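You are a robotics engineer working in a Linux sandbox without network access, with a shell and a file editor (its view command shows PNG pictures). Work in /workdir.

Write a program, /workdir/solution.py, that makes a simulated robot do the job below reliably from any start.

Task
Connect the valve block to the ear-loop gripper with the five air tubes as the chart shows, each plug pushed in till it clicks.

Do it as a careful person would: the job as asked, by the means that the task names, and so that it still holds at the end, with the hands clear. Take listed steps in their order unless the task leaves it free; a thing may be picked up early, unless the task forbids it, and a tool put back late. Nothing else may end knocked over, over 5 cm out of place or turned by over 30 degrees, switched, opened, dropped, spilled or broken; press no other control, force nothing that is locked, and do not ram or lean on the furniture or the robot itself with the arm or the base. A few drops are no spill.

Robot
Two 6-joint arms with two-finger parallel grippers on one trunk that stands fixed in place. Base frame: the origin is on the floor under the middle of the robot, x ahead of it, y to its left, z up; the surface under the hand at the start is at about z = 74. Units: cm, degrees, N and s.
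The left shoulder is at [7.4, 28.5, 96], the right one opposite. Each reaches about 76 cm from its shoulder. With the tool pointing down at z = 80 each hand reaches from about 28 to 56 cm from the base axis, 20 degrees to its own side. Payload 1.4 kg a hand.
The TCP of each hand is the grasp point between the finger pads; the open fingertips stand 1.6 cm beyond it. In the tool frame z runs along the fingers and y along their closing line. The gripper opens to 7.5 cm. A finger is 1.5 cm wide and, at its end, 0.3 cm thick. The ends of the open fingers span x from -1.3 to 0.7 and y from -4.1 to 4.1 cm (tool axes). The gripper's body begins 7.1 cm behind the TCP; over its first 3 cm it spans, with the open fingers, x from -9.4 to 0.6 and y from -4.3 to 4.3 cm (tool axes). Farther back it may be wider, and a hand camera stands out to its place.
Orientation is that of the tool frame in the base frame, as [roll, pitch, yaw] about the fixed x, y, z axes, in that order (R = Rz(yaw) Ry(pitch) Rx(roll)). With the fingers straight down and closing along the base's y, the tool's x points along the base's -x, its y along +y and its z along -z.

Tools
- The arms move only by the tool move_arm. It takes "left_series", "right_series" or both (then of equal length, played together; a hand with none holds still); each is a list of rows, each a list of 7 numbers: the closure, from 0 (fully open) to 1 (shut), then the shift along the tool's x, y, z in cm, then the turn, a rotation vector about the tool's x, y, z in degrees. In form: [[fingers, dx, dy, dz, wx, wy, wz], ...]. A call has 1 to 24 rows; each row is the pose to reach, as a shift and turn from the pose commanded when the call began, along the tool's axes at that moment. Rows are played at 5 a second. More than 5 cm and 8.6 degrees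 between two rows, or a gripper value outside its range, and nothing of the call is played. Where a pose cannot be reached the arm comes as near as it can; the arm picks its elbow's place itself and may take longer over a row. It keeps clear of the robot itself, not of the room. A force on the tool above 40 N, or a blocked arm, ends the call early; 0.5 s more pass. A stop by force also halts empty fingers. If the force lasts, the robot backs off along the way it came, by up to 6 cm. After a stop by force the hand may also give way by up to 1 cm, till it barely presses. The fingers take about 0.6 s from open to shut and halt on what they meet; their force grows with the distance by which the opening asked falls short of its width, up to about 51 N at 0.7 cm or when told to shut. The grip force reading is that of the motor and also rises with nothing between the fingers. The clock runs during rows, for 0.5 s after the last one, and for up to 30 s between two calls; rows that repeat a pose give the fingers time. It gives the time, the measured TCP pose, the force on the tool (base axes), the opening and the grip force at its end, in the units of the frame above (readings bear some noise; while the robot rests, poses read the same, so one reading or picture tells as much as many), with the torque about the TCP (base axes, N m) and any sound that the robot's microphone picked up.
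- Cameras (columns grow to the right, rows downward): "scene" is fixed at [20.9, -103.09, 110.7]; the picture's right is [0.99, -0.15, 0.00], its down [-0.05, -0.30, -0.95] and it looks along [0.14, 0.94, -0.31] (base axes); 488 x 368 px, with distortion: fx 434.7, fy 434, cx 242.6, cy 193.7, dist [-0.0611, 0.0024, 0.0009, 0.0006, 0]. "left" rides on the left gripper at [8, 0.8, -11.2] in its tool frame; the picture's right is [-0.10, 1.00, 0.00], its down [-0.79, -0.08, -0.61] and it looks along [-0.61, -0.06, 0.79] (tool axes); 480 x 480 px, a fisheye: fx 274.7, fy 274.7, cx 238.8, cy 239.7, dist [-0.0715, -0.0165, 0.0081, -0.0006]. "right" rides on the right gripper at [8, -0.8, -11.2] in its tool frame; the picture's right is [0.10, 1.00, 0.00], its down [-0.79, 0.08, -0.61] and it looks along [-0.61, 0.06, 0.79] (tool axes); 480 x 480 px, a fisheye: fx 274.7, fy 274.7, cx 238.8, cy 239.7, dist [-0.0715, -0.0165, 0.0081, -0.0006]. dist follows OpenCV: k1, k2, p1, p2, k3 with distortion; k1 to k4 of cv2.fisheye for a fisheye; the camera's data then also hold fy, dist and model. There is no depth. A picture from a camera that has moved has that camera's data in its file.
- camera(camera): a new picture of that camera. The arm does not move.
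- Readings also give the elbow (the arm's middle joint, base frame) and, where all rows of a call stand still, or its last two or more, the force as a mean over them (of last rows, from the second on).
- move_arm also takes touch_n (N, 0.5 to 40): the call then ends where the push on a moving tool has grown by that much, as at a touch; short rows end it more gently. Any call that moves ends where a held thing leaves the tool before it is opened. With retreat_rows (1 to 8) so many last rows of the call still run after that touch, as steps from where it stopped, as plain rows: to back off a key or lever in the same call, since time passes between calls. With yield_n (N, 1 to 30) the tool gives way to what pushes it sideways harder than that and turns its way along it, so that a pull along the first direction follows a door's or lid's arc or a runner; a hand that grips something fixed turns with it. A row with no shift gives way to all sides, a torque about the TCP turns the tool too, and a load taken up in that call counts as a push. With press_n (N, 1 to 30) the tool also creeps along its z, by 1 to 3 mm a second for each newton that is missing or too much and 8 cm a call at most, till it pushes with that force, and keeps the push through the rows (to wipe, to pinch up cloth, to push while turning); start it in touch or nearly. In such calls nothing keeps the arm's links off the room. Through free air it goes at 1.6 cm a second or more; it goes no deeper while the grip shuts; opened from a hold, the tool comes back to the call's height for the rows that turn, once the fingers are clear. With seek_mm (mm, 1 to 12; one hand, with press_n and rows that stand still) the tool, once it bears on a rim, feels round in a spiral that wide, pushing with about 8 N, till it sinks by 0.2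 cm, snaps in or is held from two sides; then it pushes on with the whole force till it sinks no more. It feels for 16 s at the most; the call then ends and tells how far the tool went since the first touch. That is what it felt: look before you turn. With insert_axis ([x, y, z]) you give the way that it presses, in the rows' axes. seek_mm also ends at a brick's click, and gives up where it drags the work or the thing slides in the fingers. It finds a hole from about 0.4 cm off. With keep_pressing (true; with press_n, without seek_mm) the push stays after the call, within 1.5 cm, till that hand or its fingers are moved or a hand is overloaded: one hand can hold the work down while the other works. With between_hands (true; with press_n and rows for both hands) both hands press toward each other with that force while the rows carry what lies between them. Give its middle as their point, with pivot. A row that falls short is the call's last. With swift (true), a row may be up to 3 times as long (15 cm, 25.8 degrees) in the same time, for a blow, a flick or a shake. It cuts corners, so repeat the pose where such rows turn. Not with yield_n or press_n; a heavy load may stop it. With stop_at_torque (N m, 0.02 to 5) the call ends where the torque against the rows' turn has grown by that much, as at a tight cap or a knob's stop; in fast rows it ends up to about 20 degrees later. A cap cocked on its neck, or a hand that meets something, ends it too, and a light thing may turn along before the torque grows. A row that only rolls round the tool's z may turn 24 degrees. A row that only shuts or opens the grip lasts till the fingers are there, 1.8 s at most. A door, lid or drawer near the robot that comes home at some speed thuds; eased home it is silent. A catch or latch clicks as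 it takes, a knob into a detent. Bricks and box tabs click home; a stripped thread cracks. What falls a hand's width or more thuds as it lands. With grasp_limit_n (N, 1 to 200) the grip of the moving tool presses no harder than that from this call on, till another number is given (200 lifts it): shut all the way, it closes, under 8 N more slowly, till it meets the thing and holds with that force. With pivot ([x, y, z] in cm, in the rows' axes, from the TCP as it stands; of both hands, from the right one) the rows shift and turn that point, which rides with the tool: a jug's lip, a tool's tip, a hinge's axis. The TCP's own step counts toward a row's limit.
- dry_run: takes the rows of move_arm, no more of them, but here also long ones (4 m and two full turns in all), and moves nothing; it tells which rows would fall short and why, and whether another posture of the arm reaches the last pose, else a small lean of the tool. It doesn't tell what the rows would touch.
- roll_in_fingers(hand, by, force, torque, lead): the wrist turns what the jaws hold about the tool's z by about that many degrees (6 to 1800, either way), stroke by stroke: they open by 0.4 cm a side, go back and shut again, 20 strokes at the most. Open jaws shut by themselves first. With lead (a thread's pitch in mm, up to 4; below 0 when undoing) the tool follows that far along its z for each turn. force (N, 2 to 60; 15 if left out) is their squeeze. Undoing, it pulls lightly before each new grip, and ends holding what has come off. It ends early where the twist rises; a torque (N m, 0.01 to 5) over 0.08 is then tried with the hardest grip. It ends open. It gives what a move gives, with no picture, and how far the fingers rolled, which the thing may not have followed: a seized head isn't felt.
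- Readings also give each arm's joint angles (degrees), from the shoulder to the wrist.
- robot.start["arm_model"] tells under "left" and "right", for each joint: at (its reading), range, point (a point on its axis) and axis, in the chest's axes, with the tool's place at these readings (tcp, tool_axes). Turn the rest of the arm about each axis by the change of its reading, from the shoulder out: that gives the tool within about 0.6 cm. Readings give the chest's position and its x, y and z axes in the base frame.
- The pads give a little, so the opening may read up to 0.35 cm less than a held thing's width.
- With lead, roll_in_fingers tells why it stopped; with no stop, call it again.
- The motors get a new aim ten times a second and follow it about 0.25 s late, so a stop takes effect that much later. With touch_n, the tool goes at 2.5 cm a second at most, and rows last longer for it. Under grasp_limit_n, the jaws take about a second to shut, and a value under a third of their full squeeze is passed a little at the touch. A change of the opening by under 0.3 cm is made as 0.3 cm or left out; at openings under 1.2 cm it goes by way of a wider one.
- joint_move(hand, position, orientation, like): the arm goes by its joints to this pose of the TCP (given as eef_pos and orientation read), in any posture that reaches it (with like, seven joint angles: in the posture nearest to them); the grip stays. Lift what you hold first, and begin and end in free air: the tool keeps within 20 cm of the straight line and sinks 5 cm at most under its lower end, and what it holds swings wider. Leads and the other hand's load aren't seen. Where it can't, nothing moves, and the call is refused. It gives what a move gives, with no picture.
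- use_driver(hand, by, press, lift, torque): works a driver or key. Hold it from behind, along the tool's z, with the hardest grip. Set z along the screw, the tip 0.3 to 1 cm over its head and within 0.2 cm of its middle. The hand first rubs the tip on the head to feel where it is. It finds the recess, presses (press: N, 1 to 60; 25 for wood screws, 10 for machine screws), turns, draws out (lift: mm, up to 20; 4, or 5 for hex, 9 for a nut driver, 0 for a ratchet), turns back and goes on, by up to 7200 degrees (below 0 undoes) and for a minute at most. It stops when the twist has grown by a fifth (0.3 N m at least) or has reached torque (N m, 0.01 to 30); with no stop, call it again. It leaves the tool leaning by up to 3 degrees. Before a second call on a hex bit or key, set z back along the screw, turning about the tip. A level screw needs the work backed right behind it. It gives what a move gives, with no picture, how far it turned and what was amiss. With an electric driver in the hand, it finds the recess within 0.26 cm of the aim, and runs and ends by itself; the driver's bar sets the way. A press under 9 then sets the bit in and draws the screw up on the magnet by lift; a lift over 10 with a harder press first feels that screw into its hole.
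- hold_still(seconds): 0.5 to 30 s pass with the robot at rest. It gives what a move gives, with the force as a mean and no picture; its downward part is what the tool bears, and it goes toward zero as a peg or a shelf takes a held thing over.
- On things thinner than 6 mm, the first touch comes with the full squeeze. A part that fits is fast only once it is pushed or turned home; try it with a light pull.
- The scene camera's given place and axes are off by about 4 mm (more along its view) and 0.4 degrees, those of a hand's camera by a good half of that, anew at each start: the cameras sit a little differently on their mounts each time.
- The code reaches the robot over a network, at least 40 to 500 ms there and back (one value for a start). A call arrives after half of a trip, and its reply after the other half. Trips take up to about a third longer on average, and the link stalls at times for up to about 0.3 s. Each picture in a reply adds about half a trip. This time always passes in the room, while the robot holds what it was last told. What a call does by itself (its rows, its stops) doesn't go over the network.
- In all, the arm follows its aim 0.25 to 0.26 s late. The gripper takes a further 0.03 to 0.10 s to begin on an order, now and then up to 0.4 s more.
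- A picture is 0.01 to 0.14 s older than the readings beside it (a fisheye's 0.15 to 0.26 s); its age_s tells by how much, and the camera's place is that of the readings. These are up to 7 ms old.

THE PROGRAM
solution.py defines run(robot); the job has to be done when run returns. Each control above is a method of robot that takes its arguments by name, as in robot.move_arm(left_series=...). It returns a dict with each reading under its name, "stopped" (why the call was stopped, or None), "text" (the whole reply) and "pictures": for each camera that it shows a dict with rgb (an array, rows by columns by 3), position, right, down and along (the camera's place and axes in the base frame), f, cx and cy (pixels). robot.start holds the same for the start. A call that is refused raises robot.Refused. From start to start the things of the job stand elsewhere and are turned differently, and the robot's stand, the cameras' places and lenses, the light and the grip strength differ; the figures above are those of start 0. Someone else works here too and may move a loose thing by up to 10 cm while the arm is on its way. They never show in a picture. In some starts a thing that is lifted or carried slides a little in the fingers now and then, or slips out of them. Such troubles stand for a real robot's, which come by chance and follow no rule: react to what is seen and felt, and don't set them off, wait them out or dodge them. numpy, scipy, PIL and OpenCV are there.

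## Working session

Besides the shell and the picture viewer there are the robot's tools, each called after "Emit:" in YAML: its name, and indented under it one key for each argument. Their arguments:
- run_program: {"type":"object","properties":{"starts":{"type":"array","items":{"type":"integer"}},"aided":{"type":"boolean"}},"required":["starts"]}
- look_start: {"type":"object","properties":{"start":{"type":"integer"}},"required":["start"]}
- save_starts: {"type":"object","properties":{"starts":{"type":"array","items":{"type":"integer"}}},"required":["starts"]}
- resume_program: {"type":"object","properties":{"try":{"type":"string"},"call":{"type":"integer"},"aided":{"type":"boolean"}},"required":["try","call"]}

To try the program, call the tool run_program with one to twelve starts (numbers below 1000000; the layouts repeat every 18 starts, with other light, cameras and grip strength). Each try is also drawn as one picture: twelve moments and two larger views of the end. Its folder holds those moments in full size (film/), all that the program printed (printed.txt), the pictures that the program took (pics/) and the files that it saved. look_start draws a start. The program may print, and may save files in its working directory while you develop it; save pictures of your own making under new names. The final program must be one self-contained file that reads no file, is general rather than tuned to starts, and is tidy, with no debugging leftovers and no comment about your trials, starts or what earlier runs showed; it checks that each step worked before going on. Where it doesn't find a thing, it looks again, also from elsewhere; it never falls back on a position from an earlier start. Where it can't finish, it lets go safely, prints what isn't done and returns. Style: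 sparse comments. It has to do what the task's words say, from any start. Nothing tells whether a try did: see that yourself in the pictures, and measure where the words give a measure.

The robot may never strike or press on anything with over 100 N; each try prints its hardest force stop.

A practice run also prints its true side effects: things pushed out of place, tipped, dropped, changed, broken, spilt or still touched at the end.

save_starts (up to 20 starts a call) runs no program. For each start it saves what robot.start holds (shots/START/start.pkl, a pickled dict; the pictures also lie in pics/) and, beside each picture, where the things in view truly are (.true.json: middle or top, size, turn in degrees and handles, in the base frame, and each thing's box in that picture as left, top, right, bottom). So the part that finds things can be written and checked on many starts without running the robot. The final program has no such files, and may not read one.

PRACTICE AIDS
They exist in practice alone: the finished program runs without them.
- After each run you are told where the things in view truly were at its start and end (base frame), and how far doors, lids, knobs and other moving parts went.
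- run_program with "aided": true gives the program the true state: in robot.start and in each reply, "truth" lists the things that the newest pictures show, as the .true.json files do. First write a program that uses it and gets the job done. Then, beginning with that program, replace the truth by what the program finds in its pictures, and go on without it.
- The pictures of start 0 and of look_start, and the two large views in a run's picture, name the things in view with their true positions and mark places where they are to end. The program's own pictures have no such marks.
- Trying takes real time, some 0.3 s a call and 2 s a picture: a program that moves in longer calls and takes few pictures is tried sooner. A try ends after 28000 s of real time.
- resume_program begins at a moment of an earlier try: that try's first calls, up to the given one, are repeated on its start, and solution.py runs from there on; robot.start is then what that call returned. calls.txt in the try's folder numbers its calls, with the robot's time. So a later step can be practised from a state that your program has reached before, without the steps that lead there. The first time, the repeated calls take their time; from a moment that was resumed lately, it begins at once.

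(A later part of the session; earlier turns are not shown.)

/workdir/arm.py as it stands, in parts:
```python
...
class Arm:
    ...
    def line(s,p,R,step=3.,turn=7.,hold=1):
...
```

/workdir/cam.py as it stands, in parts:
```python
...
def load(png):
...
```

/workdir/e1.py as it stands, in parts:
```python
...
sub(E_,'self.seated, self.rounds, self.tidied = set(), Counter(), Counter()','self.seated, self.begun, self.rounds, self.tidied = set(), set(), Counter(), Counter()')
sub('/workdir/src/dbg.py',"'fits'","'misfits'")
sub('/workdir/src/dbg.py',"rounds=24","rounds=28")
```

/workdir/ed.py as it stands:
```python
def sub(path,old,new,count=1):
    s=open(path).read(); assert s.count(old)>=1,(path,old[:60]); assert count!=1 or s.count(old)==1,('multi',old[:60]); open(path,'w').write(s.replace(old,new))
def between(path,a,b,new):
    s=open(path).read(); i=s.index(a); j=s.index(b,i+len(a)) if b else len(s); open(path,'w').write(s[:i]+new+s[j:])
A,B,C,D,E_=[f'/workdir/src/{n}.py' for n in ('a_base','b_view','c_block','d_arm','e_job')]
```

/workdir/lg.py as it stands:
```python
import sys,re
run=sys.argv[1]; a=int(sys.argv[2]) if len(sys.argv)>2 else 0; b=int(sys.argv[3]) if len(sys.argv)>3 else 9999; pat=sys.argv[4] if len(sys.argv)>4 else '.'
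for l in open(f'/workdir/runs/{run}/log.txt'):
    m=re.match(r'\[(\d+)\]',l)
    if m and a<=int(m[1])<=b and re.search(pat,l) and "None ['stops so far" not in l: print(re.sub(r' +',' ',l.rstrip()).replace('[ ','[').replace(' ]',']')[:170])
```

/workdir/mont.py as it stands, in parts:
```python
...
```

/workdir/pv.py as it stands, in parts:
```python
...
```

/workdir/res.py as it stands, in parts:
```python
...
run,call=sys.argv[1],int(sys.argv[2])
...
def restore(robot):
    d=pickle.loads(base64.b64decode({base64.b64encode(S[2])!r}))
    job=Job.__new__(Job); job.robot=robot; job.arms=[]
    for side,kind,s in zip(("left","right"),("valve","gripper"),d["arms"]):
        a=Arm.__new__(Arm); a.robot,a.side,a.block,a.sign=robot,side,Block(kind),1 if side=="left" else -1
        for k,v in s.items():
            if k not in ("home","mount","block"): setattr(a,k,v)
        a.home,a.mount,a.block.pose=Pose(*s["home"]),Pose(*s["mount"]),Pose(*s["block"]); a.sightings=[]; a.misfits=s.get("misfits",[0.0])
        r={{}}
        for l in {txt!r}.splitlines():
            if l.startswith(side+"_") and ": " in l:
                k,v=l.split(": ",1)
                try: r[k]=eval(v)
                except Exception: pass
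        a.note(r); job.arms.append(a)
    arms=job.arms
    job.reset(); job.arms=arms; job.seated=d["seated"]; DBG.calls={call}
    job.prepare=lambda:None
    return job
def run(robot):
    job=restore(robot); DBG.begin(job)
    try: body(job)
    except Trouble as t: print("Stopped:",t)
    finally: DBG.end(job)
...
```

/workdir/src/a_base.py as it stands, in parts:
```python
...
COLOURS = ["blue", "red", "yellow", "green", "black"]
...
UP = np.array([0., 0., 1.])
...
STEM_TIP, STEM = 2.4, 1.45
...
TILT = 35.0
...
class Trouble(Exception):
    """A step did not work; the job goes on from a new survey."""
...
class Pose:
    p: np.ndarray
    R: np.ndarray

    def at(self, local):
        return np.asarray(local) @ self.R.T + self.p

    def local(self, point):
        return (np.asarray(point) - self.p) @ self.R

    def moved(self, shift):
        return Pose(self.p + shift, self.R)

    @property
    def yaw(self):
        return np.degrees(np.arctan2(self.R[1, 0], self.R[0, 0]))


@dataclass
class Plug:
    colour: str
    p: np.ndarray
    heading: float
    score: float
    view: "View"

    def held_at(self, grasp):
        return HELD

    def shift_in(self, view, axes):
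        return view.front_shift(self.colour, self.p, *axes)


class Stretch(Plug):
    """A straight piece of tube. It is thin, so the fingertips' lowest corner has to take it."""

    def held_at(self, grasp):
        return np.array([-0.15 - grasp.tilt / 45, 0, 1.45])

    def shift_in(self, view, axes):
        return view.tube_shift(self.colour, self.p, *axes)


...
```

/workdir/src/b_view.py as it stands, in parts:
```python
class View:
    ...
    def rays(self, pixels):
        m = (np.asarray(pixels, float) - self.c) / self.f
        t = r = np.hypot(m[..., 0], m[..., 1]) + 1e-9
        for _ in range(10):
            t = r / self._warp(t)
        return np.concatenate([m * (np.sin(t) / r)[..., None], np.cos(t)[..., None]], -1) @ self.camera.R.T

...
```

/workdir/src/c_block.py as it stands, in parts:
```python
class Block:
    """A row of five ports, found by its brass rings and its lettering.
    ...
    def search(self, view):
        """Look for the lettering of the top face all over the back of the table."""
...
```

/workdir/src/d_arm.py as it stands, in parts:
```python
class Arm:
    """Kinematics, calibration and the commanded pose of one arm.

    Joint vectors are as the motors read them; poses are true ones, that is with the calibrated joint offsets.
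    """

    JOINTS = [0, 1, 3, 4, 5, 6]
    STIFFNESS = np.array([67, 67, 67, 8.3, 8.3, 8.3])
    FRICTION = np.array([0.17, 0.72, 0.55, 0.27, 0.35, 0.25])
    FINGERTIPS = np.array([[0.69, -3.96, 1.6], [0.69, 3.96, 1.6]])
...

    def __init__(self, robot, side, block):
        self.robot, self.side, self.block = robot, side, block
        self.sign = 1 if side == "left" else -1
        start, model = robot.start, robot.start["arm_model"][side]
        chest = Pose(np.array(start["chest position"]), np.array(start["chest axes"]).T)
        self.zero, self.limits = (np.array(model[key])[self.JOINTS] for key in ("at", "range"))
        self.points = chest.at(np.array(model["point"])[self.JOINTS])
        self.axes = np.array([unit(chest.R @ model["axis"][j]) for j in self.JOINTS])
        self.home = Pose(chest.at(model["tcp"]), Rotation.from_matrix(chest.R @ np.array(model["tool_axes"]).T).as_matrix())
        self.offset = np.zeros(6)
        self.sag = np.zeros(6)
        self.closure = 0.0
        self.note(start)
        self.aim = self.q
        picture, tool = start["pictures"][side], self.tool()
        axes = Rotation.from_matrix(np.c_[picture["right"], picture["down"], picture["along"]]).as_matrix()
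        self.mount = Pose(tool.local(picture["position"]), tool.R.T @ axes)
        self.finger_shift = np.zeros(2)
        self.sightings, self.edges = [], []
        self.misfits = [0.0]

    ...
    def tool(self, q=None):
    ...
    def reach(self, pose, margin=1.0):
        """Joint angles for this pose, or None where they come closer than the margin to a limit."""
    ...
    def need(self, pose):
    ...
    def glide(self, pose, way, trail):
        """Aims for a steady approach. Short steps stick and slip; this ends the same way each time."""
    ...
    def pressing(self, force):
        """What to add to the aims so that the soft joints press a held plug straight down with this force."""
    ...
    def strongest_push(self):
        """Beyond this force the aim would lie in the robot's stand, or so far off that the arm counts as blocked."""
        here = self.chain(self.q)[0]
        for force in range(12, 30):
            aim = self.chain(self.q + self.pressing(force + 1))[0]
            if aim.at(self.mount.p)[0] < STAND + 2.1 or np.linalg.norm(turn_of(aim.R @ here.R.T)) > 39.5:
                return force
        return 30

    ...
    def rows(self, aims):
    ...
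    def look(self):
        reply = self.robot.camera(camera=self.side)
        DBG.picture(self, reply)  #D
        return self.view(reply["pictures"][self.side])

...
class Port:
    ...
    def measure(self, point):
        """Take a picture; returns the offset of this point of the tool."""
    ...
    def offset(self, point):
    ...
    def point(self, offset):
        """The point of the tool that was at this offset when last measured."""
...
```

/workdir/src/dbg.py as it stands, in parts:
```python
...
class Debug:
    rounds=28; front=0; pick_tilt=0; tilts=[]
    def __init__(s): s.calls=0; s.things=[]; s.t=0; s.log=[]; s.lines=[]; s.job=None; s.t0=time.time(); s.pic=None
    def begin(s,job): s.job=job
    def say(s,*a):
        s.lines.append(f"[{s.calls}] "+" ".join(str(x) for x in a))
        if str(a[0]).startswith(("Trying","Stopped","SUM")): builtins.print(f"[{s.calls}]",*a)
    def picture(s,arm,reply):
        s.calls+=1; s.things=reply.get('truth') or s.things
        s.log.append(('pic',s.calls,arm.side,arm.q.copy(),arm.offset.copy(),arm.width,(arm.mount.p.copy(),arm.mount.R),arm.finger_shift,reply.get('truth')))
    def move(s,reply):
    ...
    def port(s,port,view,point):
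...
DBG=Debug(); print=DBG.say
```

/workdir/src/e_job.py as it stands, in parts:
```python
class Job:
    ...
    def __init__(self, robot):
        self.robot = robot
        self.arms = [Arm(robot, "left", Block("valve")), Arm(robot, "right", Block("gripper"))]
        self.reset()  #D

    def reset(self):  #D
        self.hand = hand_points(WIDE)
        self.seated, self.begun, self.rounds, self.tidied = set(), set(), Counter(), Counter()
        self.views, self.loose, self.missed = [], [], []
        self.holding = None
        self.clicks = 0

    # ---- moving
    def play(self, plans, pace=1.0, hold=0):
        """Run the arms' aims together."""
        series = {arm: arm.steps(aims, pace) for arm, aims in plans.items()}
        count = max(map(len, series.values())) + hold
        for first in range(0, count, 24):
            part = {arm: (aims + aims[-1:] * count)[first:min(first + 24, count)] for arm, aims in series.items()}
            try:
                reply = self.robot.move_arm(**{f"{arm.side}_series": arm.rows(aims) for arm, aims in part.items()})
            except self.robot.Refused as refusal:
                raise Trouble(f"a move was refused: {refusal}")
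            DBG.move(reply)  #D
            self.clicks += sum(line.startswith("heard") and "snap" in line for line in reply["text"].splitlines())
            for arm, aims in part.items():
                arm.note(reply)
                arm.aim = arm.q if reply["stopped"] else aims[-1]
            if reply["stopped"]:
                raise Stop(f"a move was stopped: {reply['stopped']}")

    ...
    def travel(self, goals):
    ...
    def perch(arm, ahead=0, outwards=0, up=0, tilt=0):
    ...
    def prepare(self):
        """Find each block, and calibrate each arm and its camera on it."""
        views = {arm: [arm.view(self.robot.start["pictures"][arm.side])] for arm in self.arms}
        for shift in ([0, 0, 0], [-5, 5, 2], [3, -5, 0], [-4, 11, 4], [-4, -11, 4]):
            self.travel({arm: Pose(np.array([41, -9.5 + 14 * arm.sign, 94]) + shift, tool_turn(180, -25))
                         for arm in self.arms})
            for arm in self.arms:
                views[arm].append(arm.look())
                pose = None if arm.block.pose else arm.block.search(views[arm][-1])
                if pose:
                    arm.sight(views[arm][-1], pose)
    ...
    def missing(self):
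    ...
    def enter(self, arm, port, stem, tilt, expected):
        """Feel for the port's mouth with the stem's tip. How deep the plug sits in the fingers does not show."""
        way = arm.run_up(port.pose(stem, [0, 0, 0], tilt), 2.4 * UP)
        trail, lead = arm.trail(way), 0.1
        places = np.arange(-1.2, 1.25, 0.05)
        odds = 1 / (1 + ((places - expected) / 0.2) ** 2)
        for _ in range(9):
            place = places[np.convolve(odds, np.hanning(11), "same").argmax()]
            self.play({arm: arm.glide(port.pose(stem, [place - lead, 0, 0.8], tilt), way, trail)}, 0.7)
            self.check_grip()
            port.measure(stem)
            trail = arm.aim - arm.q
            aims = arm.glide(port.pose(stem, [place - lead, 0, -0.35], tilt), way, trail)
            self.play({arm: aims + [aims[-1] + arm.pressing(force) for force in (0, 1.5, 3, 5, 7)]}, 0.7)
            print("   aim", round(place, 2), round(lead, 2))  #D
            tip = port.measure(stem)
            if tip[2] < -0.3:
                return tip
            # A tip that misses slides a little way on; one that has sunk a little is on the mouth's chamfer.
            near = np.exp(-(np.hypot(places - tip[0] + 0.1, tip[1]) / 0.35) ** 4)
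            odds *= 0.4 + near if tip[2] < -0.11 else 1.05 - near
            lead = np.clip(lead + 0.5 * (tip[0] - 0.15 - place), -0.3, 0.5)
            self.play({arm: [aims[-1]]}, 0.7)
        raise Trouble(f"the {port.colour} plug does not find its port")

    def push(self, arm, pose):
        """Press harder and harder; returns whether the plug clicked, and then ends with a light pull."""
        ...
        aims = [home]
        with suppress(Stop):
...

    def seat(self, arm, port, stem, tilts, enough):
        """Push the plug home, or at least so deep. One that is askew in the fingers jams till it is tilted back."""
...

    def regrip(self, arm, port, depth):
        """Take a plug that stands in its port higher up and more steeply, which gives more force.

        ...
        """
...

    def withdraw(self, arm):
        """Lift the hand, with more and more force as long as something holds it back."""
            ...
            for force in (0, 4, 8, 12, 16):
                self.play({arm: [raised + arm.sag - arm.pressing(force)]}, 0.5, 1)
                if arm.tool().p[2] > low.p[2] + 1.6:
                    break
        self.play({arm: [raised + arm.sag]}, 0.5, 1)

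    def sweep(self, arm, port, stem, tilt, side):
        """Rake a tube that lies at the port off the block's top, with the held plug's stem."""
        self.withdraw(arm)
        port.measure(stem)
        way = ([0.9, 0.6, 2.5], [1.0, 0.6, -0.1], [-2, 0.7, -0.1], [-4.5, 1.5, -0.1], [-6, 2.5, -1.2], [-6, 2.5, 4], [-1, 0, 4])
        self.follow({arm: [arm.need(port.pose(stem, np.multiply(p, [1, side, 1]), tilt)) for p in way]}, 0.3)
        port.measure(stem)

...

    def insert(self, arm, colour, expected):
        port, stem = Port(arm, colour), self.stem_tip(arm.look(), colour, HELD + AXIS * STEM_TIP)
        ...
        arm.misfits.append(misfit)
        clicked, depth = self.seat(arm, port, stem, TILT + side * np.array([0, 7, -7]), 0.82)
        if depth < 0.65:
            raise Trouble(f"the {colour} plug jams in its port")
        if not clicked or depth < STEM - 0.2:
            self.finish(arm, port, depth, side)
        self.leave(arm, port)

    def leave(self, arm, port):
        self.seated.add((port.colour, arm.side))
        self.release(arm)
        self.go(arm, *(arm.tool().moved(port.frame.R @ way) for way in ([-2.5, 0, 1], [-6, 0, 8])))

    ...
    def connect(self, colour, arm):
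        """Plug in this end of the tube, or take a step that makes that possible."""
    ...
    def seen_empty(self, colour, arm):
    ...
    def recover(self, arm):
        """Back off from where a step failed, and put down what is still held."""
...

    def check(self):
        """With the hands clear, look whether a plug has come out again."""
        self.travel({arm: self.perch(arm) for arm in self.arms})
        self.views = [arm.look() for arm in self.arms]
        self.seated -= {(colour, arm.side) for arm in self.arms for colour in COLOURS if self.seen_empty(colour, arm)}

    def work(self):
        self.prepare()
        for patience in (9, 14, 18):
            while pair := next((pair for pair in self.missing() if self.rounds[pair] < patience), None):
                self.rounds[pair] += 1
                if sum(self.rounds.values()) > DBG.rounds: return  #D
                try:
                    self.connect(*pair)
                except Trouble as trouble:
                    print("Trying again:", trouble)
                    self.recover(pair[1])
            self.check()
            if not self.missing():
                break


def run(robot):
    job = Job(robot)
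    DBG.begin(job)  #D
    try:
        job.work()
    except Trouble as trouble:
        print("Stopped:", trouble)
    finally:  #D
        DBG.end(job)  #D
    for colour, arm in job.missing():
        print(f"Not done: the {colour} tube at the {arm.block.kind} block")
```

```bash
cd /workdir && python3 lg.py 016_start12 0 999 | cut -c1-150
```

```text
[87] survey bla(34 -17 256) bla(20 -63 180) blu(28 23 82) blu(22 -34 272) gre(36 -32 272) red(28 34 90) red(30 -23 276) yel(24 37 90) yel(17 -20 258)
[87] == yellow left at [23.99 36.77] 90.0 t=0 real=124
[89] see [([23.74, 36.57], 88, 1.0, [2.48, 0.22])] true [22.9, 37.2, 74.7] 1.0 90
[89] foreign 2.7 blue 0
[89] foreign 3.7 blue 0
[91] glide 1.5 [0.04 0.1] 0.91 err [0.26 0.35] -1.53 true [22.9, 37.2, 74.7] 1.0 90
[93] glide -0.5 [-0.02 0.01] 0.92 err [-0.11 -0.09] 0.34 true [22.9, 37.2, 74.7] 1.0 90
[94] width 1.46 [-0.27 0.17 -0.39] (0, 35.0, 0)
[96] held [-0.17 -0.06] 0.92
[98] tip [-0.94 0.07 4.82] held [-0.18 -0.04] 0.91 w 1.46 m 17 true [43.5, 10.5, 85.0] 29.0 2
[98] held [-0.18 -0.04] 0.91
[100] tip [0.2 0.05 0.78] held [-0.18 -0.04] 0.91 w 1.46 m 16 true [44.5, 10.5, 80.9] 30.0 2
[101] aim 0.25 0.1
[102] tip [0.26 0.02 -0.54] held [-0.12 -0.04] 0.9 w 1.46 m 14 true [44.6, 10.5, 79.6] 30.0 2
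[102] misfit 0.0 expected 0.25 usual 0.0
[102] seat 35.0
[103] push 15 of 21 [-0.44 0.11 -0.24]
[104] push 21 of 21 [-0.7 0.24 -0.81]
[106] tip [0.26 0.02 -1.27] held [-0.23 -0.04] 0.88 w 1.46 m 12 true [44.5, 10.5, 78.9] 30.0 1
[106] regrip 60 1.2681172626738038
[109] tip [-0.5 0. 2.08] held [0.74 0.01] 0.78 w 2.65 m 16 true [44.5, 10.5, 78.9] 30.0 2
[111] tip [0.01 0.23 1.33] held [0.44 -0.21] 0.78 w 2.65 m 15 true [44.5, 10.5, 78.9] 30.0 1
[113] tip [-0.01 0.08 1.33] held [0.45 -0.04] 0.81 w 1.46 m 16 true [44.5, 10.5, 78.9] 30.0 2
[113] seat 60
[114] push 15 of 30 [-0.41 0.09 -0.16]
[115] push 20 of 30 [-0.69 0.17 -0.35]
[116] !! None ['heard: snap']
[116] push 25 of 30 [-0.84 0.23 -1.02]
[118] tip [0.11 -0.06 -1.33] held [0.38 0.01] 0.76 w 1.46 m 16 true [44.5, 10.5, 79.0] 28.0 1
[123] SUM seated 3 t=152.1 real=245
```

```bash
cd /workdir && cat > e2.py <<'E'
from ed import *
sub(E_,'''                self.play({arm: [raised + arm.sag - arm.pressing(force)]}, 0.5, 1)
''','''                self.play({arm: [raised + arm.sag - arm.pressing(force)]}, 0.5, 1)
                print("   pull", force, arm.tool().p - low.p)  #D
                if DBG.watch: DBG.watch()  #D
''')
sub('/workdir/src/dbg.py',"rounds=28;","rounds=28; watch=None;")
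E
python3 e2.py; cat > x3.py <<'E'
def finish(self, arm, port, depth, side=1):
    tilt, stem = self.regrip(arm, port, depth)
    DBG.watch=lambda: port.measure(stem)
    for sweep in (1, -1, None):
        clicked, depth = self.seat(arm, port, stem, tilt + side * np.array([0, 5, -5, 10, -10]), 1.12)
        if clicked and depth > 1.42: return
        if sweep and depth > 0.9:
            self.sweep(arm, port, stem, tilt, sweep * arm.sign)
            self.enter(arm, port, stem, tilt, 0)
Job.finish=finish
def body(job):
    DBG.rounds=1
    job.work()
    job.travel({a:job.perch(a) for a in job.arms}); [a.look() for a in job.arms]
E
python3 res.py 015_start12 85 x3.py
```

```text
82293 6434
state of call 85
```

Emit:
resume_program:
  try: "015_start12"
  call: 85
  aided: true

```text
start 12: the program ran to its end; ended at 171 s after 54 calls; force stops 1, the hardest at 40 N; side effects: none; picture: runs/017_start12/film.png
truly, at the start (base frame, cm): blue air tube middle [23.3, -4.8, 74.3]; blue plug middle [23.7, 24.0, 74.7], turned -1.0 degrees; blue plug middle [23.0, -33.5, 74.7], turned -1.0 degrees; red air tube middle [28.9, 5.4, 74.3]; red plug middle [27.5, 34.1, 74.7], turned 3.0 degrees; red plug middle [30.6, -23.4, 74.7], turned 3.0 degrees; yellow air tube middle [18.1, 1.9, 74.3]; yellow plug middle [19.5, 30.7, 74.7], turned -3.0 degrees; yellow plug middle [16.8, -26.8, 74.7], turned -3.0 degrees; green air tube middle [34.1, 1.5, 74.3]; green plug middle [31.7, 30.2, 74.7], turned 5.0 degrees; green plug middle [36.5, -27.2, 74.7], turned 5.0 degrees; black air tube middle [31.5, -12.2, 74.4]; black plug middle [22.5, 14.7, 74.7], turned 26.0 degrees; black plug middle [36.4, -40.5, 74.7], turned 9.0 degrees; tube chart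 middle [68.2, 0.1, 87.3], turned -100.0 degrees
truly, at the end (base frame, cm): blue air tube middle [24.5, -5.3, 74.3]; blue plug middle [27.4, 23.3, 74.8], turned -6.0 degrees; blue plug middle [22.8, -33.9, 74.8], turned 3.0 degrees; red air tube middle [28.8, 5.4, 74.3]; red plug middle [27.5, 34.1, 74.7], turned 3.0 degrees; red plug middle [30.6, -23.4, 74.7], turned 3.0 degrees; yellow air tube middle [37.6, -5.5, 79.5]; yellow plug middle [44.5, 10.5, 78.7], turned 30.0 degrees; yellow plug middle [16.9, -21.4, 74.8], turned -54.0 degrees; green air tube middle [41.6, -8.5, 78.2]; green plug middle [44.5, 6.3, 78.7], turned 31.0 degrees; green plug middle [37.0, -32.5, 74.8], turned 3.0 degrees; black air tube middle [41.3, 3.5, 78.6]; black plug middle [44.5, 2.1, 78.7], turned 37.0 degrees; black plug middle [35.2, -17.3, 74.8], turned 164.0 degrees; tube chart middle [68.2, 0.1, 87.3], turned -100.0 degrees
[139] SUM seated 3 t=170.9 real=227
```

```bash
cd /workdir && python3 lg.py 017_start12 113 999 | cut -c1-150
```

```text
[113] tip [0.08 0.05 1.47] held [0.55 -0.03] 0.77 w 1.46 m 15 true [44.5, 10.5, 78.9] 30.0 1
[113] seat 60
[114] push 15 of 30 [-0.41 0.14 -0.17]
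[115] push 20 of 30 [-0.69 0.2 -0.45]
[116] push 25 of 30 [-0.94 0.27 -0.92]
[117] !! stopped in row 2 (left hand): the force on the tool passed its limit at 40 N (the readings are from after the stop); the commanded pose is no
[119] tip [0.01 -0.01 -1.39] held [0.45 -0.05] 0.77 w 1.46 m 14 true [44.5, 10.5, 78.8] 30.0 1
[120] !! None ['heard: pop']
[120] pull 0 [-0.76 0.56 1.49]
[121] tip [-0.93 0.5 0.04] held [0.48 0.01] 0.87 w 1.46 m 17 true [43.6, 11.0, 80.2] 30.0 4
[122] pull 4 [0.6 -0.11 3.73]
[123] tip [0.57 -0.23 2.31] held [0.48 0.04] 0.89 w 1.46 m 16 true [45.1, 10.3, 82.5] 30.0 0
[125] tip [-0.38 0.26 1.73] held [0.43 -0.01] 0.88 w 1.46 m 16 true [44.2, 10.7, 81.9] 30.0 2
[126] miss left [-0.78 0.4 -0.92] [0.09 -0.06 -1.26 -0.55 0.89 -0.09]
[127] tip [-1.93 0.28 3.07] held [0.44 -0.01] 0.88 w 1.46 m 18 true [42.7, 10.8, 83.3] 30.0 4
[129] tip [-0.97 0.75 -0.1] held [0.43 -0.03] 0.85 w 1.46 m 18 true [43.7, 11.2, 80.1] 30.0 4
[130] aim 0.0 0.1
[131] tip [0.02 -0.01 -0.91] held [0.48 -0.01] 0.58 w 1.46 m 17 true [44.5, 10.5, 79.3] 30.0 1
[131] seat 60
[132] !! None ['heard: snap']
[132] push 15 of 30 [-0.57 0.16 -0.57]
[134] tip [0.01 -0.02 -1.48] held [0.53 0.] 0.94 w 1.46 m 16 true [44.5, 10.5, 78.7] 30.0 1
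[139] SUM seated 3 t=170.9 real=227
```

```bash
cd /workdir && grep -h "stopped in row" runs/017_start12/log.txt | cut -c1-700; python3 - <<'E'
import pickle
L=pickle.load(open('/workdir/runs/017_start12/log.pkl','rb'))
for e in L:
    if e[0]=='move' and e[1]==117: print(e[2][:1500])
E
grep -h "stopped in row" runs/01[45]*/log.txt | cut -c1-400 | awk '{$1="";print}' | sort | uniq | cut -c60-400 | head
```

```text
[117]    !! stopped in row 2 (left hand): the force on the tool passed its limit at 40 N (the readings are from after the stop); the commanded pose is now the measured one ['heard: snap', 'stopped in row 2 (left hand): the force on the tool passed its limit at 40 N (the readings are from after the stop); the commanded pose is now the measured one']
t: 146.2
left_eef_pos: [43.99, 10.63, 80.39]
left_orientation: [176.7, 27.7, 175.5]
left_contact_force: [-0.3, -0.9, 3.9]
left_moment: [-0.02, 0.01, 0.0]
left_grip_width: 1.46
left_grasp_force: 57.1
left_joint angles: [30.4, 31.8, 0.0, 107.2, 17.1, 104.7, 23.6]
left_elbow: [19.71, 21.89, 118.39]
right_eef_pos: [34.71, -34.28, 98.98]
right_orientation: [179.9, 1.8, -178.6]
right_contact_force: [-0.5, -0.5, 0.0]
right_moment: [0.0, 0.01, 0.04]
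right_grip_width: 2.7
right_grasp_force: 0.1
right_joint angles: [-7.4, 11.9, 0.0, 88.9, 77.5, 89.7, -8.7]
right_elbow: [13.41, -30.98, 121.81]
left joints allow a turn about the tool's z of: [150.0, -90.0]
chest position: [0.01, -0.01, 95.98]
chest axes: [[1.0, 0.0, 0.0001], [0.0, 1.0, 0.0], [-0.0001, 0.0, 1.0]]
heard: snap
stops so far: 1, the hardest at 40 N
stopped in row 2 (left hand): the force on the tool passed its limit at 40 N (the readings are from after the stop); the commanded pose is now the measured one
ssed its limit at 40 N (the readings are from after the stop); the commanded pose is now the measured one ['stopped in row 2 (right hand): the force on the tool passed its limit at 40 N (the readings are from after the stop); the commanded pose is now the measured one']
sed its limit at 40 N (the readings are from after the stop); the commanded pose is now the measured one ['heard: snap', 'stopped in row 3 (left hand): the force on the tool passed its limit at 40 N (the readings are from after the stop); the commanded pose is now the measured one']
ssed its limit at 40 N (the readings are from after the stop); the commanded pose is now the measured one ['stopped in row 5 (right hand): the force on the tool passed its limit at 40 N (the readings are from after the stop); the commanded pose is now the measured one']
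ssed its limit at 46 N (the readings are from after the stop); the commanded pose is now the measured one ['stopped in row 5 (right hand): the force on the tool passed its limit at 46 N (the readings are from after the stop); the commanded pose is now the measured one']
ssed its limit at 40 N (the readings are from after the stop); the commanded pose is now the measured one ['stopped in row 7 (right hand): the force on the tool passed its limit at 40 N (the readings are from after the stop); the commanded pose is now the measured one']
ssed its limit at 40 N (the readings are from after the stop); the commanded pose is now the measured one ['heard: snap', 'stopped in row 8 (right hand): the force on the tool passed its limit at 40 N (the readings are from after the stop); the commanded pose is now the measured one']
hand): the force on the tool passed its limit at 40 N (the readings are from after the stop); the commanded pose is now the measured one
hand): the force on the tool passed its limit at 40 N (the readings are from after the stop); the commanded pose is now the measured one
hand): the force on the tool passed its limit at 46 N (the readings are from after the stop); the commanded pose is now the measured one
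hand): the force on the tool passed its limit at 40 N (the readings are from after the stop); the commanded pose is now the measured one
```

```bash
cd /workdir && cat > e3.py <<'E'
from ed import *
sub(E_,'''                if DBG.watch: DBG.watch()  #D
''','')
sub(E_,'''            self.clicks += sum(line.startswith("heard") and "snap" in line for line in reply["text"].splitlines())
''','''            heard = "".join(line for line in reply["text"].splitlines() if line.startswith("heard"))
            self.clicks += heard.count("snap") - heard.count("pop")
''')
sub(E_,'''            port.measure(stem)
            trail = arm.aim - arm.q
            aims = arm.glide(''','''            if port.measure(stem)[2] < 0.15:
                trail = trail - way / 3
                continue
            trail = arm.aim - arm.q
            aims = arm.glide(''')
sub(E_,'''        for _ in range(9):
            place = places''','''        for _ in range(10):
            place = places''')
between(E_,'    def finish(','    def insert(','''    def finish(self, arm, port, depth, side=1):
        """Push home a plug that stands this deep in its port. One that stays high has a tube under it."""
        tilt, stem = self.regrip(arm, port, depth)
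        for sweep in (1, -1, None):
            clicked, depth = self.seat(arm, port, stem, tilt + side * np.array([0, 5, -5, 10, -10]), 1.12)
            if clicked and (depth > STEM - 0.05 or not sweep):
                return
            if not sweep or depth < 0.9:
                raise Trouble(f"the {port.colour} plug does not go home")
            self.sweep(arm, port, stem, tilt, sweep * arm.sign)
            self.enter(arm, port, stem, tilt, 0)

''')
sub(E_,'''        if not clicked or depth < STEM - 0.2:
            self.finish(arm, port, depth, side)''','''        if not clicked or depth < STEM - 0.15:
            self.finish(arm, port, depth, side)''')
sub(D,'''        for force in range(12, 30):''','''        for force in range(12, 28):''')
sub(D,'''                return force
        return 30''','''                return force
        return 28''')
E
python3 e3.py; python3 build.py; grep -n "def finish" -A14 src/e_job.py | head -5
```

```text
75891 6434
519:    def finish(self, arm, port, depth, side=1):
520-        """Push home a plug that stands this deep in its port. One that stays high has a tube under it."""
521-        tilt, stem = self.regrip(arm, port, depth)
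522-        for sweep in (1, -1, None):
523-            clicked, depth = self.seat(arm, port, stem, tilt + side * np.array([0, 5, -5, 10, -10]), 1.12)
```

```bash
cd /workdir && cat > e4.py <<'E'
from ed import *
sub(D,'''class Arm:
''','''class Link:
    """The robot's controls, with a count of the plugs heard to click in less those heard to pop out."""

    def __init__(self, robot):
        self.robot, self.start, self.clicks = robot, robot.start, 0

    def call(self, control, **arguments):
        try:
            reply = getattr(self.robot, control)(**arguments)
        except self.robot.Refused as refusal:
            raise Trouble(f"{control} was refused: {refusal}")
        heard = "".join(line for line in reply["text"].splitlines() if line.startswith("heard"))
        self.clicks += heard.count("snap") - heard.count("pop")
        if heard and control == "camera": print("   !! camera", heard)  #D
        return reply


class Arm:
''')
sub(D,'''    def __init__(self, robot, side, block):
        self.robot, self.side, self.block = robot, side, block''','''    def __init__(self, link, side, block):
        self.link, self.side, self.block = link, side, block''')
sub(D,'start, model = robot.start, robot.start["arm_model"][side]','start, model = link.start, link.start["arm_model"][side]')
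sub(D,'reply = self.robot.camera(camera=self.side)','reply = self.link.call("camera", camera=self.side)')
sub(E_,'''        self.robot = robot
        self.arms = [Arm(robot, "left", Block("valve")), Arm(robot, "right", Block("gripper"))]''','''        self.link = Link(robot)
        self.arms = [Arm(self.link, "left", Block("valve")), Arm(self.link, "right", Block("gripper"))]''')
sub(E_,'''        self.clicks = 0
''','')
between(E_,'''            try:
                reply = self.robot.move_arm''','''            for arm, aims in part.items():
                arm.note''','''            reply = self.link.call("move_arm", **{f"{arm.side}_series": arm.rows(aims) for arm, aims in part.items()})
            DBG.move(reply)  #D
''')
sub(E_,'self.robot.start["pictures"]','self.link.start["pictures"]')
between(E_,'    def push(self','    def regrip(','''    @property
    def clicked(self):
        return self.link.clicks > 0

    def push(self, arm, pose):
        """Press harder and harder till the plug clicks, and then pull lightly."""
        home, limit = arm.need(pose) + arm.sag, arm.strongest_push()
        aims = [home]
        with suppress(Stop):
            for force in [*range(15, limit - 1, 5), limit]:
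                self.play({arm: aims + [home + arm.pressing(force)]}, 0.5, 2)
                aims = []
                print("   push", force, "of", limit, arm.tool().p - arm.tool(home).p)  #D
                if self.clicked:
                    break
        self.play({arm: [home - arm.pressing(2.5 * self.clicked)]}, 0.8, 1)

    def seat(self, arm, port, stem, tilts, enough):
        """Push the plug home, or at least so deep, and return its depth. One that is askew jams till it is tilted back."""
        for tilt in tilts:
            pose = port.pose(port.point(-0.45 * UP), -UP * (0.45 + STEM + port.offset(stem)[2]), tilt)
            if arm.reach(pose) is not None:
                print("   seat", tilt)  #D
                self.push(arm, pose)
                if port.measure(stem)[2] < -enough or self.clicked:
                    break
        return -port.offset(stem)[2]

''')
sub(E_,'''            clicked, depth = self.seat(arm, port, stem, tilt + side * np.array([0, 5, -5, 10, -10]), 1.12)
            if clicked and (''','''            depth = self.seat(arm, port, stem, tilt + side * np.array([0, 5, -5, 10, -10]), 1.12)
            if self.clicked and (''')
sub(E_,'''        clicked, depth = self.seat(arm, port, stem, TILT + side * np.array([0, 7, -7]), 0.82)
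        if depth < 0.65:
            raise Trouble(f"the {colour} plug jams in its port")
        if not clicked or depth < STEM - 0.15:''','''        depth = self.seat(arm, port, stem, TILT + side * np.array([0, 7, -7]), 0.82)
        if not self.clicked and depth < 0.65:
            raise Trouble(f"the {colour} plug jams in its port")
        if not self.clicked or depth < STEM - 0.15:''')
sub(E_,'''        self.seated.add((port.colour, arm.side))
''','''        self.seated.add((port.colour, arm.side))
        self.link.clicks = 0
''')
sub(E_,'''        self.withdraw(arm)
        port.measure(stem)
''','''        self.withdraw(arm)
        self.link.clicks = 0
        port.measure(stem)
''')
between(E_,'    def check(self)','def run(robot)','''    def check(self):
        """With the hands clear, look whether a plug has come out again."""
        self.travel({arm: self.perch(arm) for arm in self.arms})
        self.views = [arm.look() for arm in self.arms]
        self.seated -= {(colour, arm.side) for arm in self.arms for colour in COLOURS if self.seen_empty(colour, arm)}

    def attempt(self, colour, arm):
        self.link.clicks = 0
        try:
            self.connect(colour, arm)
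        except Trouble as trouble:
            print("Trying again:", trouble)
            self.recover(arm)
        if self.link.clicks < 0:
            before = len(self.seated)
            self.check()
            if len(self.seated) == before:
                self.seated -= {(colour, other.side) for other in self.arms}

    def work(self):
        self.prepare()
        for patience in (9, 14, 18):
            while pair := next((pair for pair in self.missing() if self.rounds[pair] < patience), None):
                self.rounds[pair] += 1
                if sum(self.rounds.values()) > DBG.rounds: return  #D
                self.attempt(*pair)
            self.check()
            if not self.missing():
                break


''')
sub('/workdir/res.py','job.robot=robot; job.arms=[]','job.link=Link(robot); job.arms=[]')
sub('/workdir/res.py','a.robot,a.side,a.block,a.sign=robot,','a.link,a.side,a.block,a.sign=job.link,')
E
python3 e4.py; python3 build.py; python3 -c "import solution"; grep -n "robot" src/e_job.py
```

```text
76577 6434
4:    def __init__(self, robot):
5:        self.link = Link(robot)
35:        """The hand's distance from the blocks, the chart and the robot's stand, and its body's from the table."""
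632:def run(robot):
633:    job = Job(robot)
```

Emit:
run_program:
  starts: [9,12,16,11]
  aided: true

```text
start 9: the program ran to its end; ended at 962 s after 656 calls; force stops 0; side effects: none; picture: runs/018_start9/film.png
truly, at the start (base frame, cm): blue air tube middle [25.6, -4.1, 74.3]; blue plug middle [28.5, 24.6, 74.7], turned -6.0 degrees; blue plug middle [22.7, -32.7, 74.7], turned -6.0 degrees; red air tube middle [32.4, -10.0, 74.3]; red plug middle [32.8, 18.8, 74.7], turned -1.0 degrees; red plug middle [32.1, -38.7, 74.7], turned -1.0 degrees; yellow air tube middle [19.3, -12.5, 74.3]; yellow plug middle [18.1, 16.3, 74.7], turned 2.0 degrees; yellow plug middle [20.4, -41.3, 74.7], turned 2.0 degrees; green air tube middle [37.6, -8.7, 74.3]; green plug middle [39.1, 20.0, 74.7], turned -3.0 degrees; green plug middle [36.1, -37.5, 74.7], turned -3.0 degrees; black air tube middle [33.6, -22.0, 74.3]; black plug middle [33.9, 6.8, 74.7], turned 0.0 degrees; black plug middle [33.4, -50.8, 74.7], turned 0.0 degrees; tube chart middle [65.5, -11.6, 87.3], turned -92.0 degrees
truly, at the end (base frame, cm): blue air tube middle [42.7, -7.9, 80.4]; blue plug middle [44.5, 8.9, 78.7], turned 11.0 degrees; blue plug middle [44.6, -22.3, 79.0], turned 176.0 degrees; red air tube middle [40.6, -8.9, 78.9]; red plug middle [44.5, 4.7, 78.7], turned 29.0 degrees; red plug middle [44.5, -18.1, 78.7], turned 149.0 degrees; yellow air tube middle [37.4, -11.9, 79.1]; yellow plug middle [20.6, 8.9, 74.8], turned 37.0 degrees; yellow plug middle [44.5, -30.7, 78.7], turned -150.0 degrees; green air tube middle [42.6, -18.8, 80.7]; green plug middle [44.5, -3.7, 78.7], turned 28.0 degrees; green plug middle [44.5, -34.9, 78.7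], turned -119.0 degrees; black air tube middle [44.8, -20.3, 80.3]; black plug middle [44.5, -7.9, 78.7], turned 56.0 degrees; black plug middle [44.5, -26.5, 78.7], turned -150.0 degrees; tube chart middle [65.5, -11.6, 87.3], turned -92.0 degrees
[42] Trying again: the fingers missed the black tube
[57] Trying again: the fingers missed the blue tube
[72] Trying again: the fingers missed the blue tube
[133] Trying again: the green plug sits badly in the fingers
[229] Trying again: the fingers do not get round the yellow tube
[244] Trying again: the fingers missed the yellow tube
[252] Trying again: the right hand fell short by 5.9 cm
[273] Trying again: the fingers do not get round the yellow tube
[280] Trying again: the left hand fell short by 3.9 cm
[281] Trying again: the right hand fell short by 3.5 cm
[287] Trying again: the right hand fell short by 4.5 cm
[294] Trying again: the left hand fell short by 3.4 cm
[321] Trying again: a move was stopped: stopped in row 13 (left hand): the held thing left the tool; the commanded pose is now the measured one
[409] Trying again: the red plug does not go home
[656] SUM seated 9 t=961.4 real=1956

start 12: the program ran to its end; ended at 632 s after 487 calls; force stops 1, the hardest at 40 N; side effects: none; picture: runs/018_start12/film.png
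truly, at the start (base frame, cm): blue air tube middle [23.3, -4.8, 74.3]; blue plug middle [23.7, 24.0, 74.7], turned -1.0 degrees; blue plug middle [23.0, -33.5, 74.7], turned -1.0 degrees; red air tube middle [28.9, 5.4, 74.3]; red plug middle [27.5, 34.1, 74.7], turned 3.0 degrees; red plug middle [30.6, -23.4, 74.7], turned 3.0 degrees; yellow air tube middle [18.1, 1.9, 74.3]; yellow plug middle [19.5, 30.7, 74.7], turned -3.0 degrees; yellow plug middle [16.8, -26.8, 74.7], turned -3.0 degrees; green air tube middle [34.1, 1.5, 74.3]; green plug middle [31.7, 30.2, 74.7], turned 5.0 degrees; green plug middle [36.5, -27.2, 74.7], turned 5.0 degrees; black air tube middle [31.5, -12.2, 74.4]; black plug middle [22.5, 14.7, 74.7], turned 26.0 degrees; black plug middle [36.4, -40.5, 74.7], turned 9.0 degrees; tube chart middle [68.2, 0.1, 87.3], turned -100.0 degrees
truly, at the end (base frame, cm): blue air tube middle [42.1, 1.7, 80.0]; blue plug middle [44.5, 18.9, 78.7], turned 23.0 degrees; blue plug middle [44.5, -12.3, 78.7], turned -172.0 degrees; red air tube middle [42.6, 0.5, 81.3]; red plug middle [44.5, 14.7, 78.7], turned 30.0 degrees; red plug middle [44.5, -8.1, 78.7], turned -177.0 degrees; yellow air tube middle [41.6, -4.5, 80.7]; yellow plug middle [44.5, 10.5, 78.7], turned 30.0 degrees; yellow plug middle [44.5, -20.7, 78.7], turned -169.0 degrees; green air tube middle [41.2, -8.7, 81.1]; green plug middle [44.5, 6.3, 78.7], turned 29.0 degrees; green plug middle [44.5, -24.9, 78.7], turned -138.0 degrees; black air tube middle [53.3, -10.1, 84.6]; black plug middle [44.5, 2.1, 78.7], turned 29.0 degrees; black plug middle [44.5, -16.5, 78.7], turned 162.0 degrees; tube chart middle [68.2, 0.1, 87.3], turned -100.0 degrees
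[28] Trying again: a move was stopped: stopped in row 1 (left hand): the held thing left the tool; the commanded pose is now the measured one
[379] Trying again: the fingers missed the black tube
[413] Trying again: the fingers do not get round the yellow tube
[487] SUM seated 10 t=632.2 real=1303

start 16: the program ran to its end; ended at 43 s after 47 calls; force stops 0; side effects: none; picture: runs/018_start16/film.png
truly, at the start (base frame, cm): blue air tube middle [23.6, -10.5, 74.4]; blue plug middle [24.4, 17.9, 74.7], turned 4.0 degrees; blue plug middle [20.7, -38.5, 74.7], turned 9.0 degrees; red air tube middle [31.5, -20.0, 74.3]; red plug middle [31.5, 8.9, 74.7], turned 0.0 degrees; red plug middle [31.5, -48.7, 74.7], turned 0.0 degrees; yellow air tube middle [24.2, -28.1, 74.3]; yellow plug middle [19.3, 0.1, 74.7], turned 5.0 degrees; yellow plug middle [29.3, -56.2, 74.7], turned 2.0 degrees; green air tube middle [38.2, -12.2, 74.3]; green plug middle [38.3, 16.6, 74.7], turned 0.0 degrees; green plug middle [38.2, -41.0, 74.7], turned 0.0 degrees; black air tube middle [26.4, -21.4, 74.4]; black plug middle [26.9, 7.3, 74.7], turned -1.0 degrees; black plug middle [25.3, -49.9, 74.7], turned 7.0 degrees; tube chart middle [65.6, -16.3, 87.3], turned -88.0 degrees
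truly, at the end (base frame, cm): blue air tube middle [23.6, -10.5, 74.4]; blue plug middle [24.4, 17.9, 74.7], turned 4.0 degrees; blue plug middle [20.7, -38.5, 74.7], turned 9.0 degrees; red air tube middle [31.5, -20.0, 74.3]; red plug middle [31.5, 8.9, 74.7], turned 0.0 degrees; red plug middle [31.5, -48.7, 74.7], turned 0.0 degrees; yellow air tube middle [24.2, -28.1, 74.3]; yellow plug middle [29.3, -56.2, 74.7], turned 2.0 degrees; green air tube middle [38.2, -12.2, 74.3]; green plug middle [38.3, 16.6, 74.7], turned 0.0 degrees; green plug middle [38.2, -41.0, 74.7], turned 0.0 degrees; black air tube middle [26.4, -21.4, 74.4]; black plug middle [26.9, 7.3, 74.7], turned -1.0 degrees; black plug middle [25.3, -49.9, 74.7], turned 7.0 degrees; tube chart middle [65.6, -16.3, 87.3], turned -88.0 degrees
[18] Trying again: the right hand fell short by 5.8 cm
[21] Trying again: the left hand fell short by 23.3 cm
[22] Trying again: the left hand fell short by 23.3 cm
[23] Trying again: the left hand fell short by 23.3 cm
[24] Trying again: the left hand fell short by 23.3 cm
[25] Trying again: the left hand fell short by 23.3 cm
[26] Trying again: the left hand fell short by 23.3 cm
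[27] Trying again: the left hand fell short by 23.3 cm
[28] Trying again: the left hand fell short by 23.3 cm
[29] Trying again: the left hand fell short by 23.3 cm
[30] Trying again: the left hand fell short by 23.3 cm
[31] Trying again: the left hand fell short by 23.3 cm
[32] Trying again: the left hand fell short by 23.3 cm
[33] Trying again: the left hand fell short by 23.3 cm
[34] Trying again: the left hand fell short by 23.3 cm
[35] Trying again: the left hand fell short by 23.3 cm
[36] Trying again: the left hand fell short by 23.3 cm
[37] Trying again: the left hand fell short by 23.3 cm
[38] Trying again: the left hand fell short by 23.3 cm
[39] Trying again: the left hand fell short by 23.3 cm
[40] Trying again: the left hand fell short by 23.3 cm
[41] Trying again: the left hand fell short by 23.3 cm
[42] Trying again: the left hand fell short by 23.3 cm
[43] Trying again: the left hand fell short by 23.3 cm
[44] Trying again: the left hand fell short by 23.2 cm
[45] Trying again: the left hand fell short by 23.2 cm
[46] Trying again: the left hand fell short by 23.2 cm
[47] Trying again: the left hand fell short by 23.2 cm
[47] SUM seated 0 t=42.8 real=44

start 11: the program ran to its end; ended at 725 s after 505 calls; force stops 0; side effects: none; picture: runs/018_start11/film.png
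truly, at the start (base frame, cm): blue air tube middle [24.2, -6.8, 74.3]; blue plug middle [24.3, 22.0, 74.7], turned 0.0 degrees; blue plug middle [24.0, -35.6, 74.7], turned 0.0 degrees; red air tube middle [36.1, -17.7, 74.4]; red plug middle [33.8, 9.2, 74.7], turned -25.0 degrees; red plug middle [41.2, -45.2, 74.7], turned 4.0 degrees; yellow air tube middle [18.7, -0.6, 74.3]; yellow plug middle [17.8, 28.2, 74.7], turned 2.0 degrees; yellow plug middle [19.5, -29.4, 74.7], turned 2.0 degrees; green air tube middle [36.6, -1.3, 74.3]; green plug middle [36.6, 27.3, 74.7], turned -2.0 degrees; green plug middle [35.8, -29.4, 74.7], turned 12.0 degrees; black air tube middle [30.6, -13.7, 74.3]; black plug middle [28.4, 15.0, 74.7], turned 4.0 degrees; black plug middle [32.7, -42.4, 74.7], turned 4.0 degrees; tube chart middle [66.1, 0.1, 87.3], turned -84.0 degrees
truly, at the end (base frame, cm): blue air tube middle [44.2, -5.1, 81.6]; blue plug middle [44.5, 13.9, 78.7], turned 34.0 degrees; blue plug middle [44.5, -17.3, 78.7], turned 143.0 degrees; red air tube middle [41.2, -11.2, 78.3]; red plug middle [34.1, 7.3, 74.8], turned 174.0 degrees; red plug middle [44.5, -13.1, 78.7], turned -150.0 degrees; yellow air tube middle [41.0, -9.0, 80.5]; yellow plug middle [44.5, 5.5, 78.7], turned 95.0 degrees; yellow plug middle [44.5, -25.7, 78.7], turned -150.0 degrees; green air tube middle [41.4, -13.8, 80.9]; green plug middle [44.5, 1.3, 78.7], turned 30.0 degrees; green plug middle [44.5, -29.9, 78.7], turned -141.0 degrees; black air tube middle [45.3, -14.2, 83.2]; black plug middle [44.5, -2.9, 78.7], turned 30.0 degrees; black plug middle [44.5, -21.5, 78.7], turned -178.0 degrees; tube chart middle [66.1, 0.1, 87.3], turned -84.0 degrees
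[118] Trying again: the grip on the yellow plug reads 0.0 cm
[132] Trying again: the grip on the yellow plug reads 0.0 cm
[146] Trying again: the grip on the yellow plug reads 0.0 cm
[160] Trying again: the grip on the yellow plug reads 0.0 cm
[227] Trying again: the red plug is not where it was
[240] Trying again: the red plug is not where it was
[247] Trying again: the red plug is not where it was
[260] Trying again: the red plug is not where it was
[273] Trying again: the red plug is not where it was
[286] Trying again: the red plug is not where it was
[299] Trying again: the red plug is not where it was
[312] Trying again: the red plug is not where it was
[319] Trying again: the red plug is not where it was
[505] SUM seated 9 t=724.6 real=1290
```

```bash
cd /workdir && python3 lg.py 018_start16 0 22 | cut -c1-260; python3 - <<'E'
import pickle
L=pickle.load(open('/workdir/runs/018_start16/log.pkl','rb'))
for e in L:
    if e[0]=='move' and e[1] in (18,21): print(e[1],[l for l in e[2].splitlines() if any(k in l for k in ('eef','angles','force','orient')) and 'grasp' not in l or not l.startswith(('left','right','chest'))])
E
```

```text
[2] left offsets [0. 0.01 -0.01 -0.81 1.68 -0.28] block [45.56 -4.33 -0.84] res [0. 0. 0.03 0.05 0.1 0.] []
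[3] right offsets [-0. -0.01 -0.01 0.43 0.25 -0.16] block [45.03 -31.44 1.35] res [0. 0. 0.04 0.02 0.01 0.] []
[5] left offsets [-0. 0.12 0.19 -0.55 1.9 0.35] block [45.52 -4.34 -0.02] res [0.41 1.04 1. 0.35 0.6 0.36] []
[6] right offsets [-0. 0.01 0.24 0.37 0.52 1.11] block [44.82 -31.62 0.02] res [0.21 0.21 1.87 0.41 0.25 0.24] []
[8] left offsets [-0. 0.18 0.24 -0.82 1.85 0.12] block [45.53 -4.49 -0.25] res [0.42 1.49 0.97 0.28 0.46 0.44] []
[9] right offsets [-0. 0.09 0.23 0.3 0.36 1.13] block [44.84 -31.57 0.02] res [0.25 0.4 1.78 0.67 0.29 0.19] []
[11] left edge [16.6 15.88 79.5] 126.56055 50.572918
[11] left edge [16.8 29.88 79.5] 132.1198 53.635094
[11] left mount [0.36 0.18 -0.32]
[11] left offsets [-0.5 0.57 -0.2 -1.57 1.68 -0.54] block [45.62 -4.22 -0.36] res [0.58 1.48 0.9 0.56 0.88 0.66] [-1.72 0.01]
[12] right edge [16.4 -35. 79.5] 124.836586 46.666668
[12] right edge [16.35 -21. 79.5] 129.00034 50.490887
[12] right mount [0.46 0.03 -0.31]
[12] right offsets [-0.01 1. -0.44 -0.95 0.48 1.61] block [44.96 -31.7 -0.39] res [0.38 1.51 1.61 1.16 1.46 0.29] [-1.12 -0.54]
[15] survey bla(27 8 88) bla(26 -50 276) blu(25 18 92) blu(22 -38 278) gre(39 17 86) gre(39 -41 268) red(32 9 86) red(32 -49 270) yel(20 1 92) yel(30 -56 272)
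[15] == black left at [27.45 7.86] 88.0 t=10.6 real=19
[17] see [([27.33, 6.88], 88, 1.0, [1.91, 0.02])] true [26.9, 7.3, 74.7] -1.0 90
[17] foreign 2.7 blue 82
[17] drag black [27.8 -5.34] 83 [6.4 -0.78] right (180, 18, 0)
[18] miss right [3.8 -3.54 2.64] [9.58 5.58 -1.43 -1.29 1.41 -2.77]
[18] Trying again: the right hand fell short by 5.8 cm
[19] pull 0 [-0.23 0.5 3.01]
[21] miss left [-7.14 -17.33 -13.88] [-50.29 -39.04 13.8 -4.29 -19.87 44.8]
[21] Trying again: the left hand fell short by 23.3 cm
[22] miss left [-7.14 -17.33 -13.88] [-50.43 -39.25 14.01 -4.51 -20.03 44.88]
[22] Trying again: the left hand fell short by 23.3 cm
18 ['t: 18.5', 'left_eef_pos: [25.87, 4.26, 82.11]', 'left_orientation: [-178.2, -34.8, 78.8]', 'left_contact_force: [-0.5, 2.4, 0.8]', 'left_joint angles: [65.3, 55.6, 0.0, 74.7, 80.0, 108.0, -30.4]', 'right_eef_pos: [31.5, -7.64, 85.3]', 'right_orientation: [180.0, -14.9, -107.7]', 'right_contact_force: [-2.1, -2.1, 0.4]', 'right_joint angles: [47.3, 41.3, 0.0, 81.9, 70.3, 96.2, -24.3]']
21 ['t: 21.5', 'left_eef_pos: [25.95, 4.83, 85.59]', 'left_orientation: [-178.2, -34.9, 79.9]', 'left_contact_force: [0.5, -3.3, 0.6]', 'left_joint angles: [64.6, 51.4, 0.0, 74.2, 84.9, 107.9, -30.1]', 'right_eef_pos: [31.92, -8.31, 85.3]', 'right_orientation: [179.8, -15.1, -108.9]', 'right_contact_force: [2.6, 2.1, -0.8]', 'right_joint angles: [46.0, 41.3, 0.0, 82.0, 70.5, 96.2, -24.3]']
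```

```bash
cd /workdir && cat > t17.py <<'E'
import re,glob,sys,numpy as np
for f in sorted(glob.glob(f'runs/{sys.argv[1]}*/log.txt')):
    S={'left':[],'right':[]}; side=None; E=[]
    for l in open(f):
        l=re.sub(r' +',' ',l).replace('[ ','[').replace(' ]',']')
        m=re.search(r'(\w+) edge \[(\S+)',l)
        if m: E.append(float(m[2]))
        m=re.search(r'== \w+ (\w+)',l)
        if m: side=m[1]
        m=re.search(r'see \[\(\[(\S+), (\S+)\].*true \[(\S+), (\S+), (\S+)\]',l)
        if m and abs(float(m[1])-float(m[3]))<3 and abs(float(m[2])-float(m[4]))<3: S[side].append((float(m[3]),float(m[1])-float(m[3])))
    print(f[5:16],E,{k:' '.join(f'{a:.0f}:{b:+.1f}' for a,b in sorted(set((round(a),round(b,1)) for a,b in v))[:7]) for k,v in S.items()})
E
python3 t17.py 018; python3 t17.py 015; python3 pv.py 2 1.2 018_start16:11,12 && echo ok
```

```text
018_start11 [15.45, 15.5, 16.75, 16.9] {'left': '17:+0.3 18:+0.1 18:+0.2 20:+0.2 21:+0.1 28:+0.1 34:+0.1', 'right': '20:+0.5 25:+0.5 32:+0.6 36:+0.6 37:+0.6 41:+0.7'}
018_start12 [16.8, 17.15, 15.55, 15.3] {'left': '20:+0.8 22:+0.8 23:+0.7 23:+0.9 26:+0.8 26:+0.9 27:+0.8', 'right': '15:-0.2 15:-0.1 22:-0.1 23:-0.1 30:-0.2 30:-0.1 36:+0.3'}
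018_start16 [16.6, 16.8, 16.4, 16.35] {'left': '27:+0.4', 'right': ''}
018_start9/ [15.0, 15.3, 16.2, 16.1] {'left': '18:-0.8 18:-0.7 18:-0.4 24:-0.5 28:-0.6 29:-1.1 29:-1.0', 'right': '18:+0.4 24:+0.4 24:+0.5 31:+0.5 33:+0.7 36:+0.6'}
015_start12 [] {'left': '20:+0.8 22:+0.5 22:+0.6 23:+0.9 27:+0.6 28:+0.8 32:+0.8', 'right': '24:-1.3 26:-1.1 28:-1.1 29:-1.1 30:-1.3 30:-1.2 30:-1.1'}
015_start15 [] {'left': '30:+0.6 34:+0.8 35:+0.8 38:+0.7 38:+1.0 44:+1.1 49:+0.8', 'right': '29:+0.8 36:+0.8 40:+0.9 42:+0.8 44:+1.0 48:+1.2'}
015_start16 [] {'left': '19:-0.1 19:+0.1 24:+0.1 27:+0.1 27:+0.3 32:+0.3 38:+0.3', 'right': '21:-0.5 22:-0.6 22:-0.5 24:-0.4 24:-0.2 29:-0.3 31:-0.6'}
015_start9/ [] {'left': '22:-1.6 24:-1.6 27:-1.5 34:-1.7 35:-1.6 39:-1.5', 'right': '22:+0.0 24:-0.1 31:+0.1'}
ok
```

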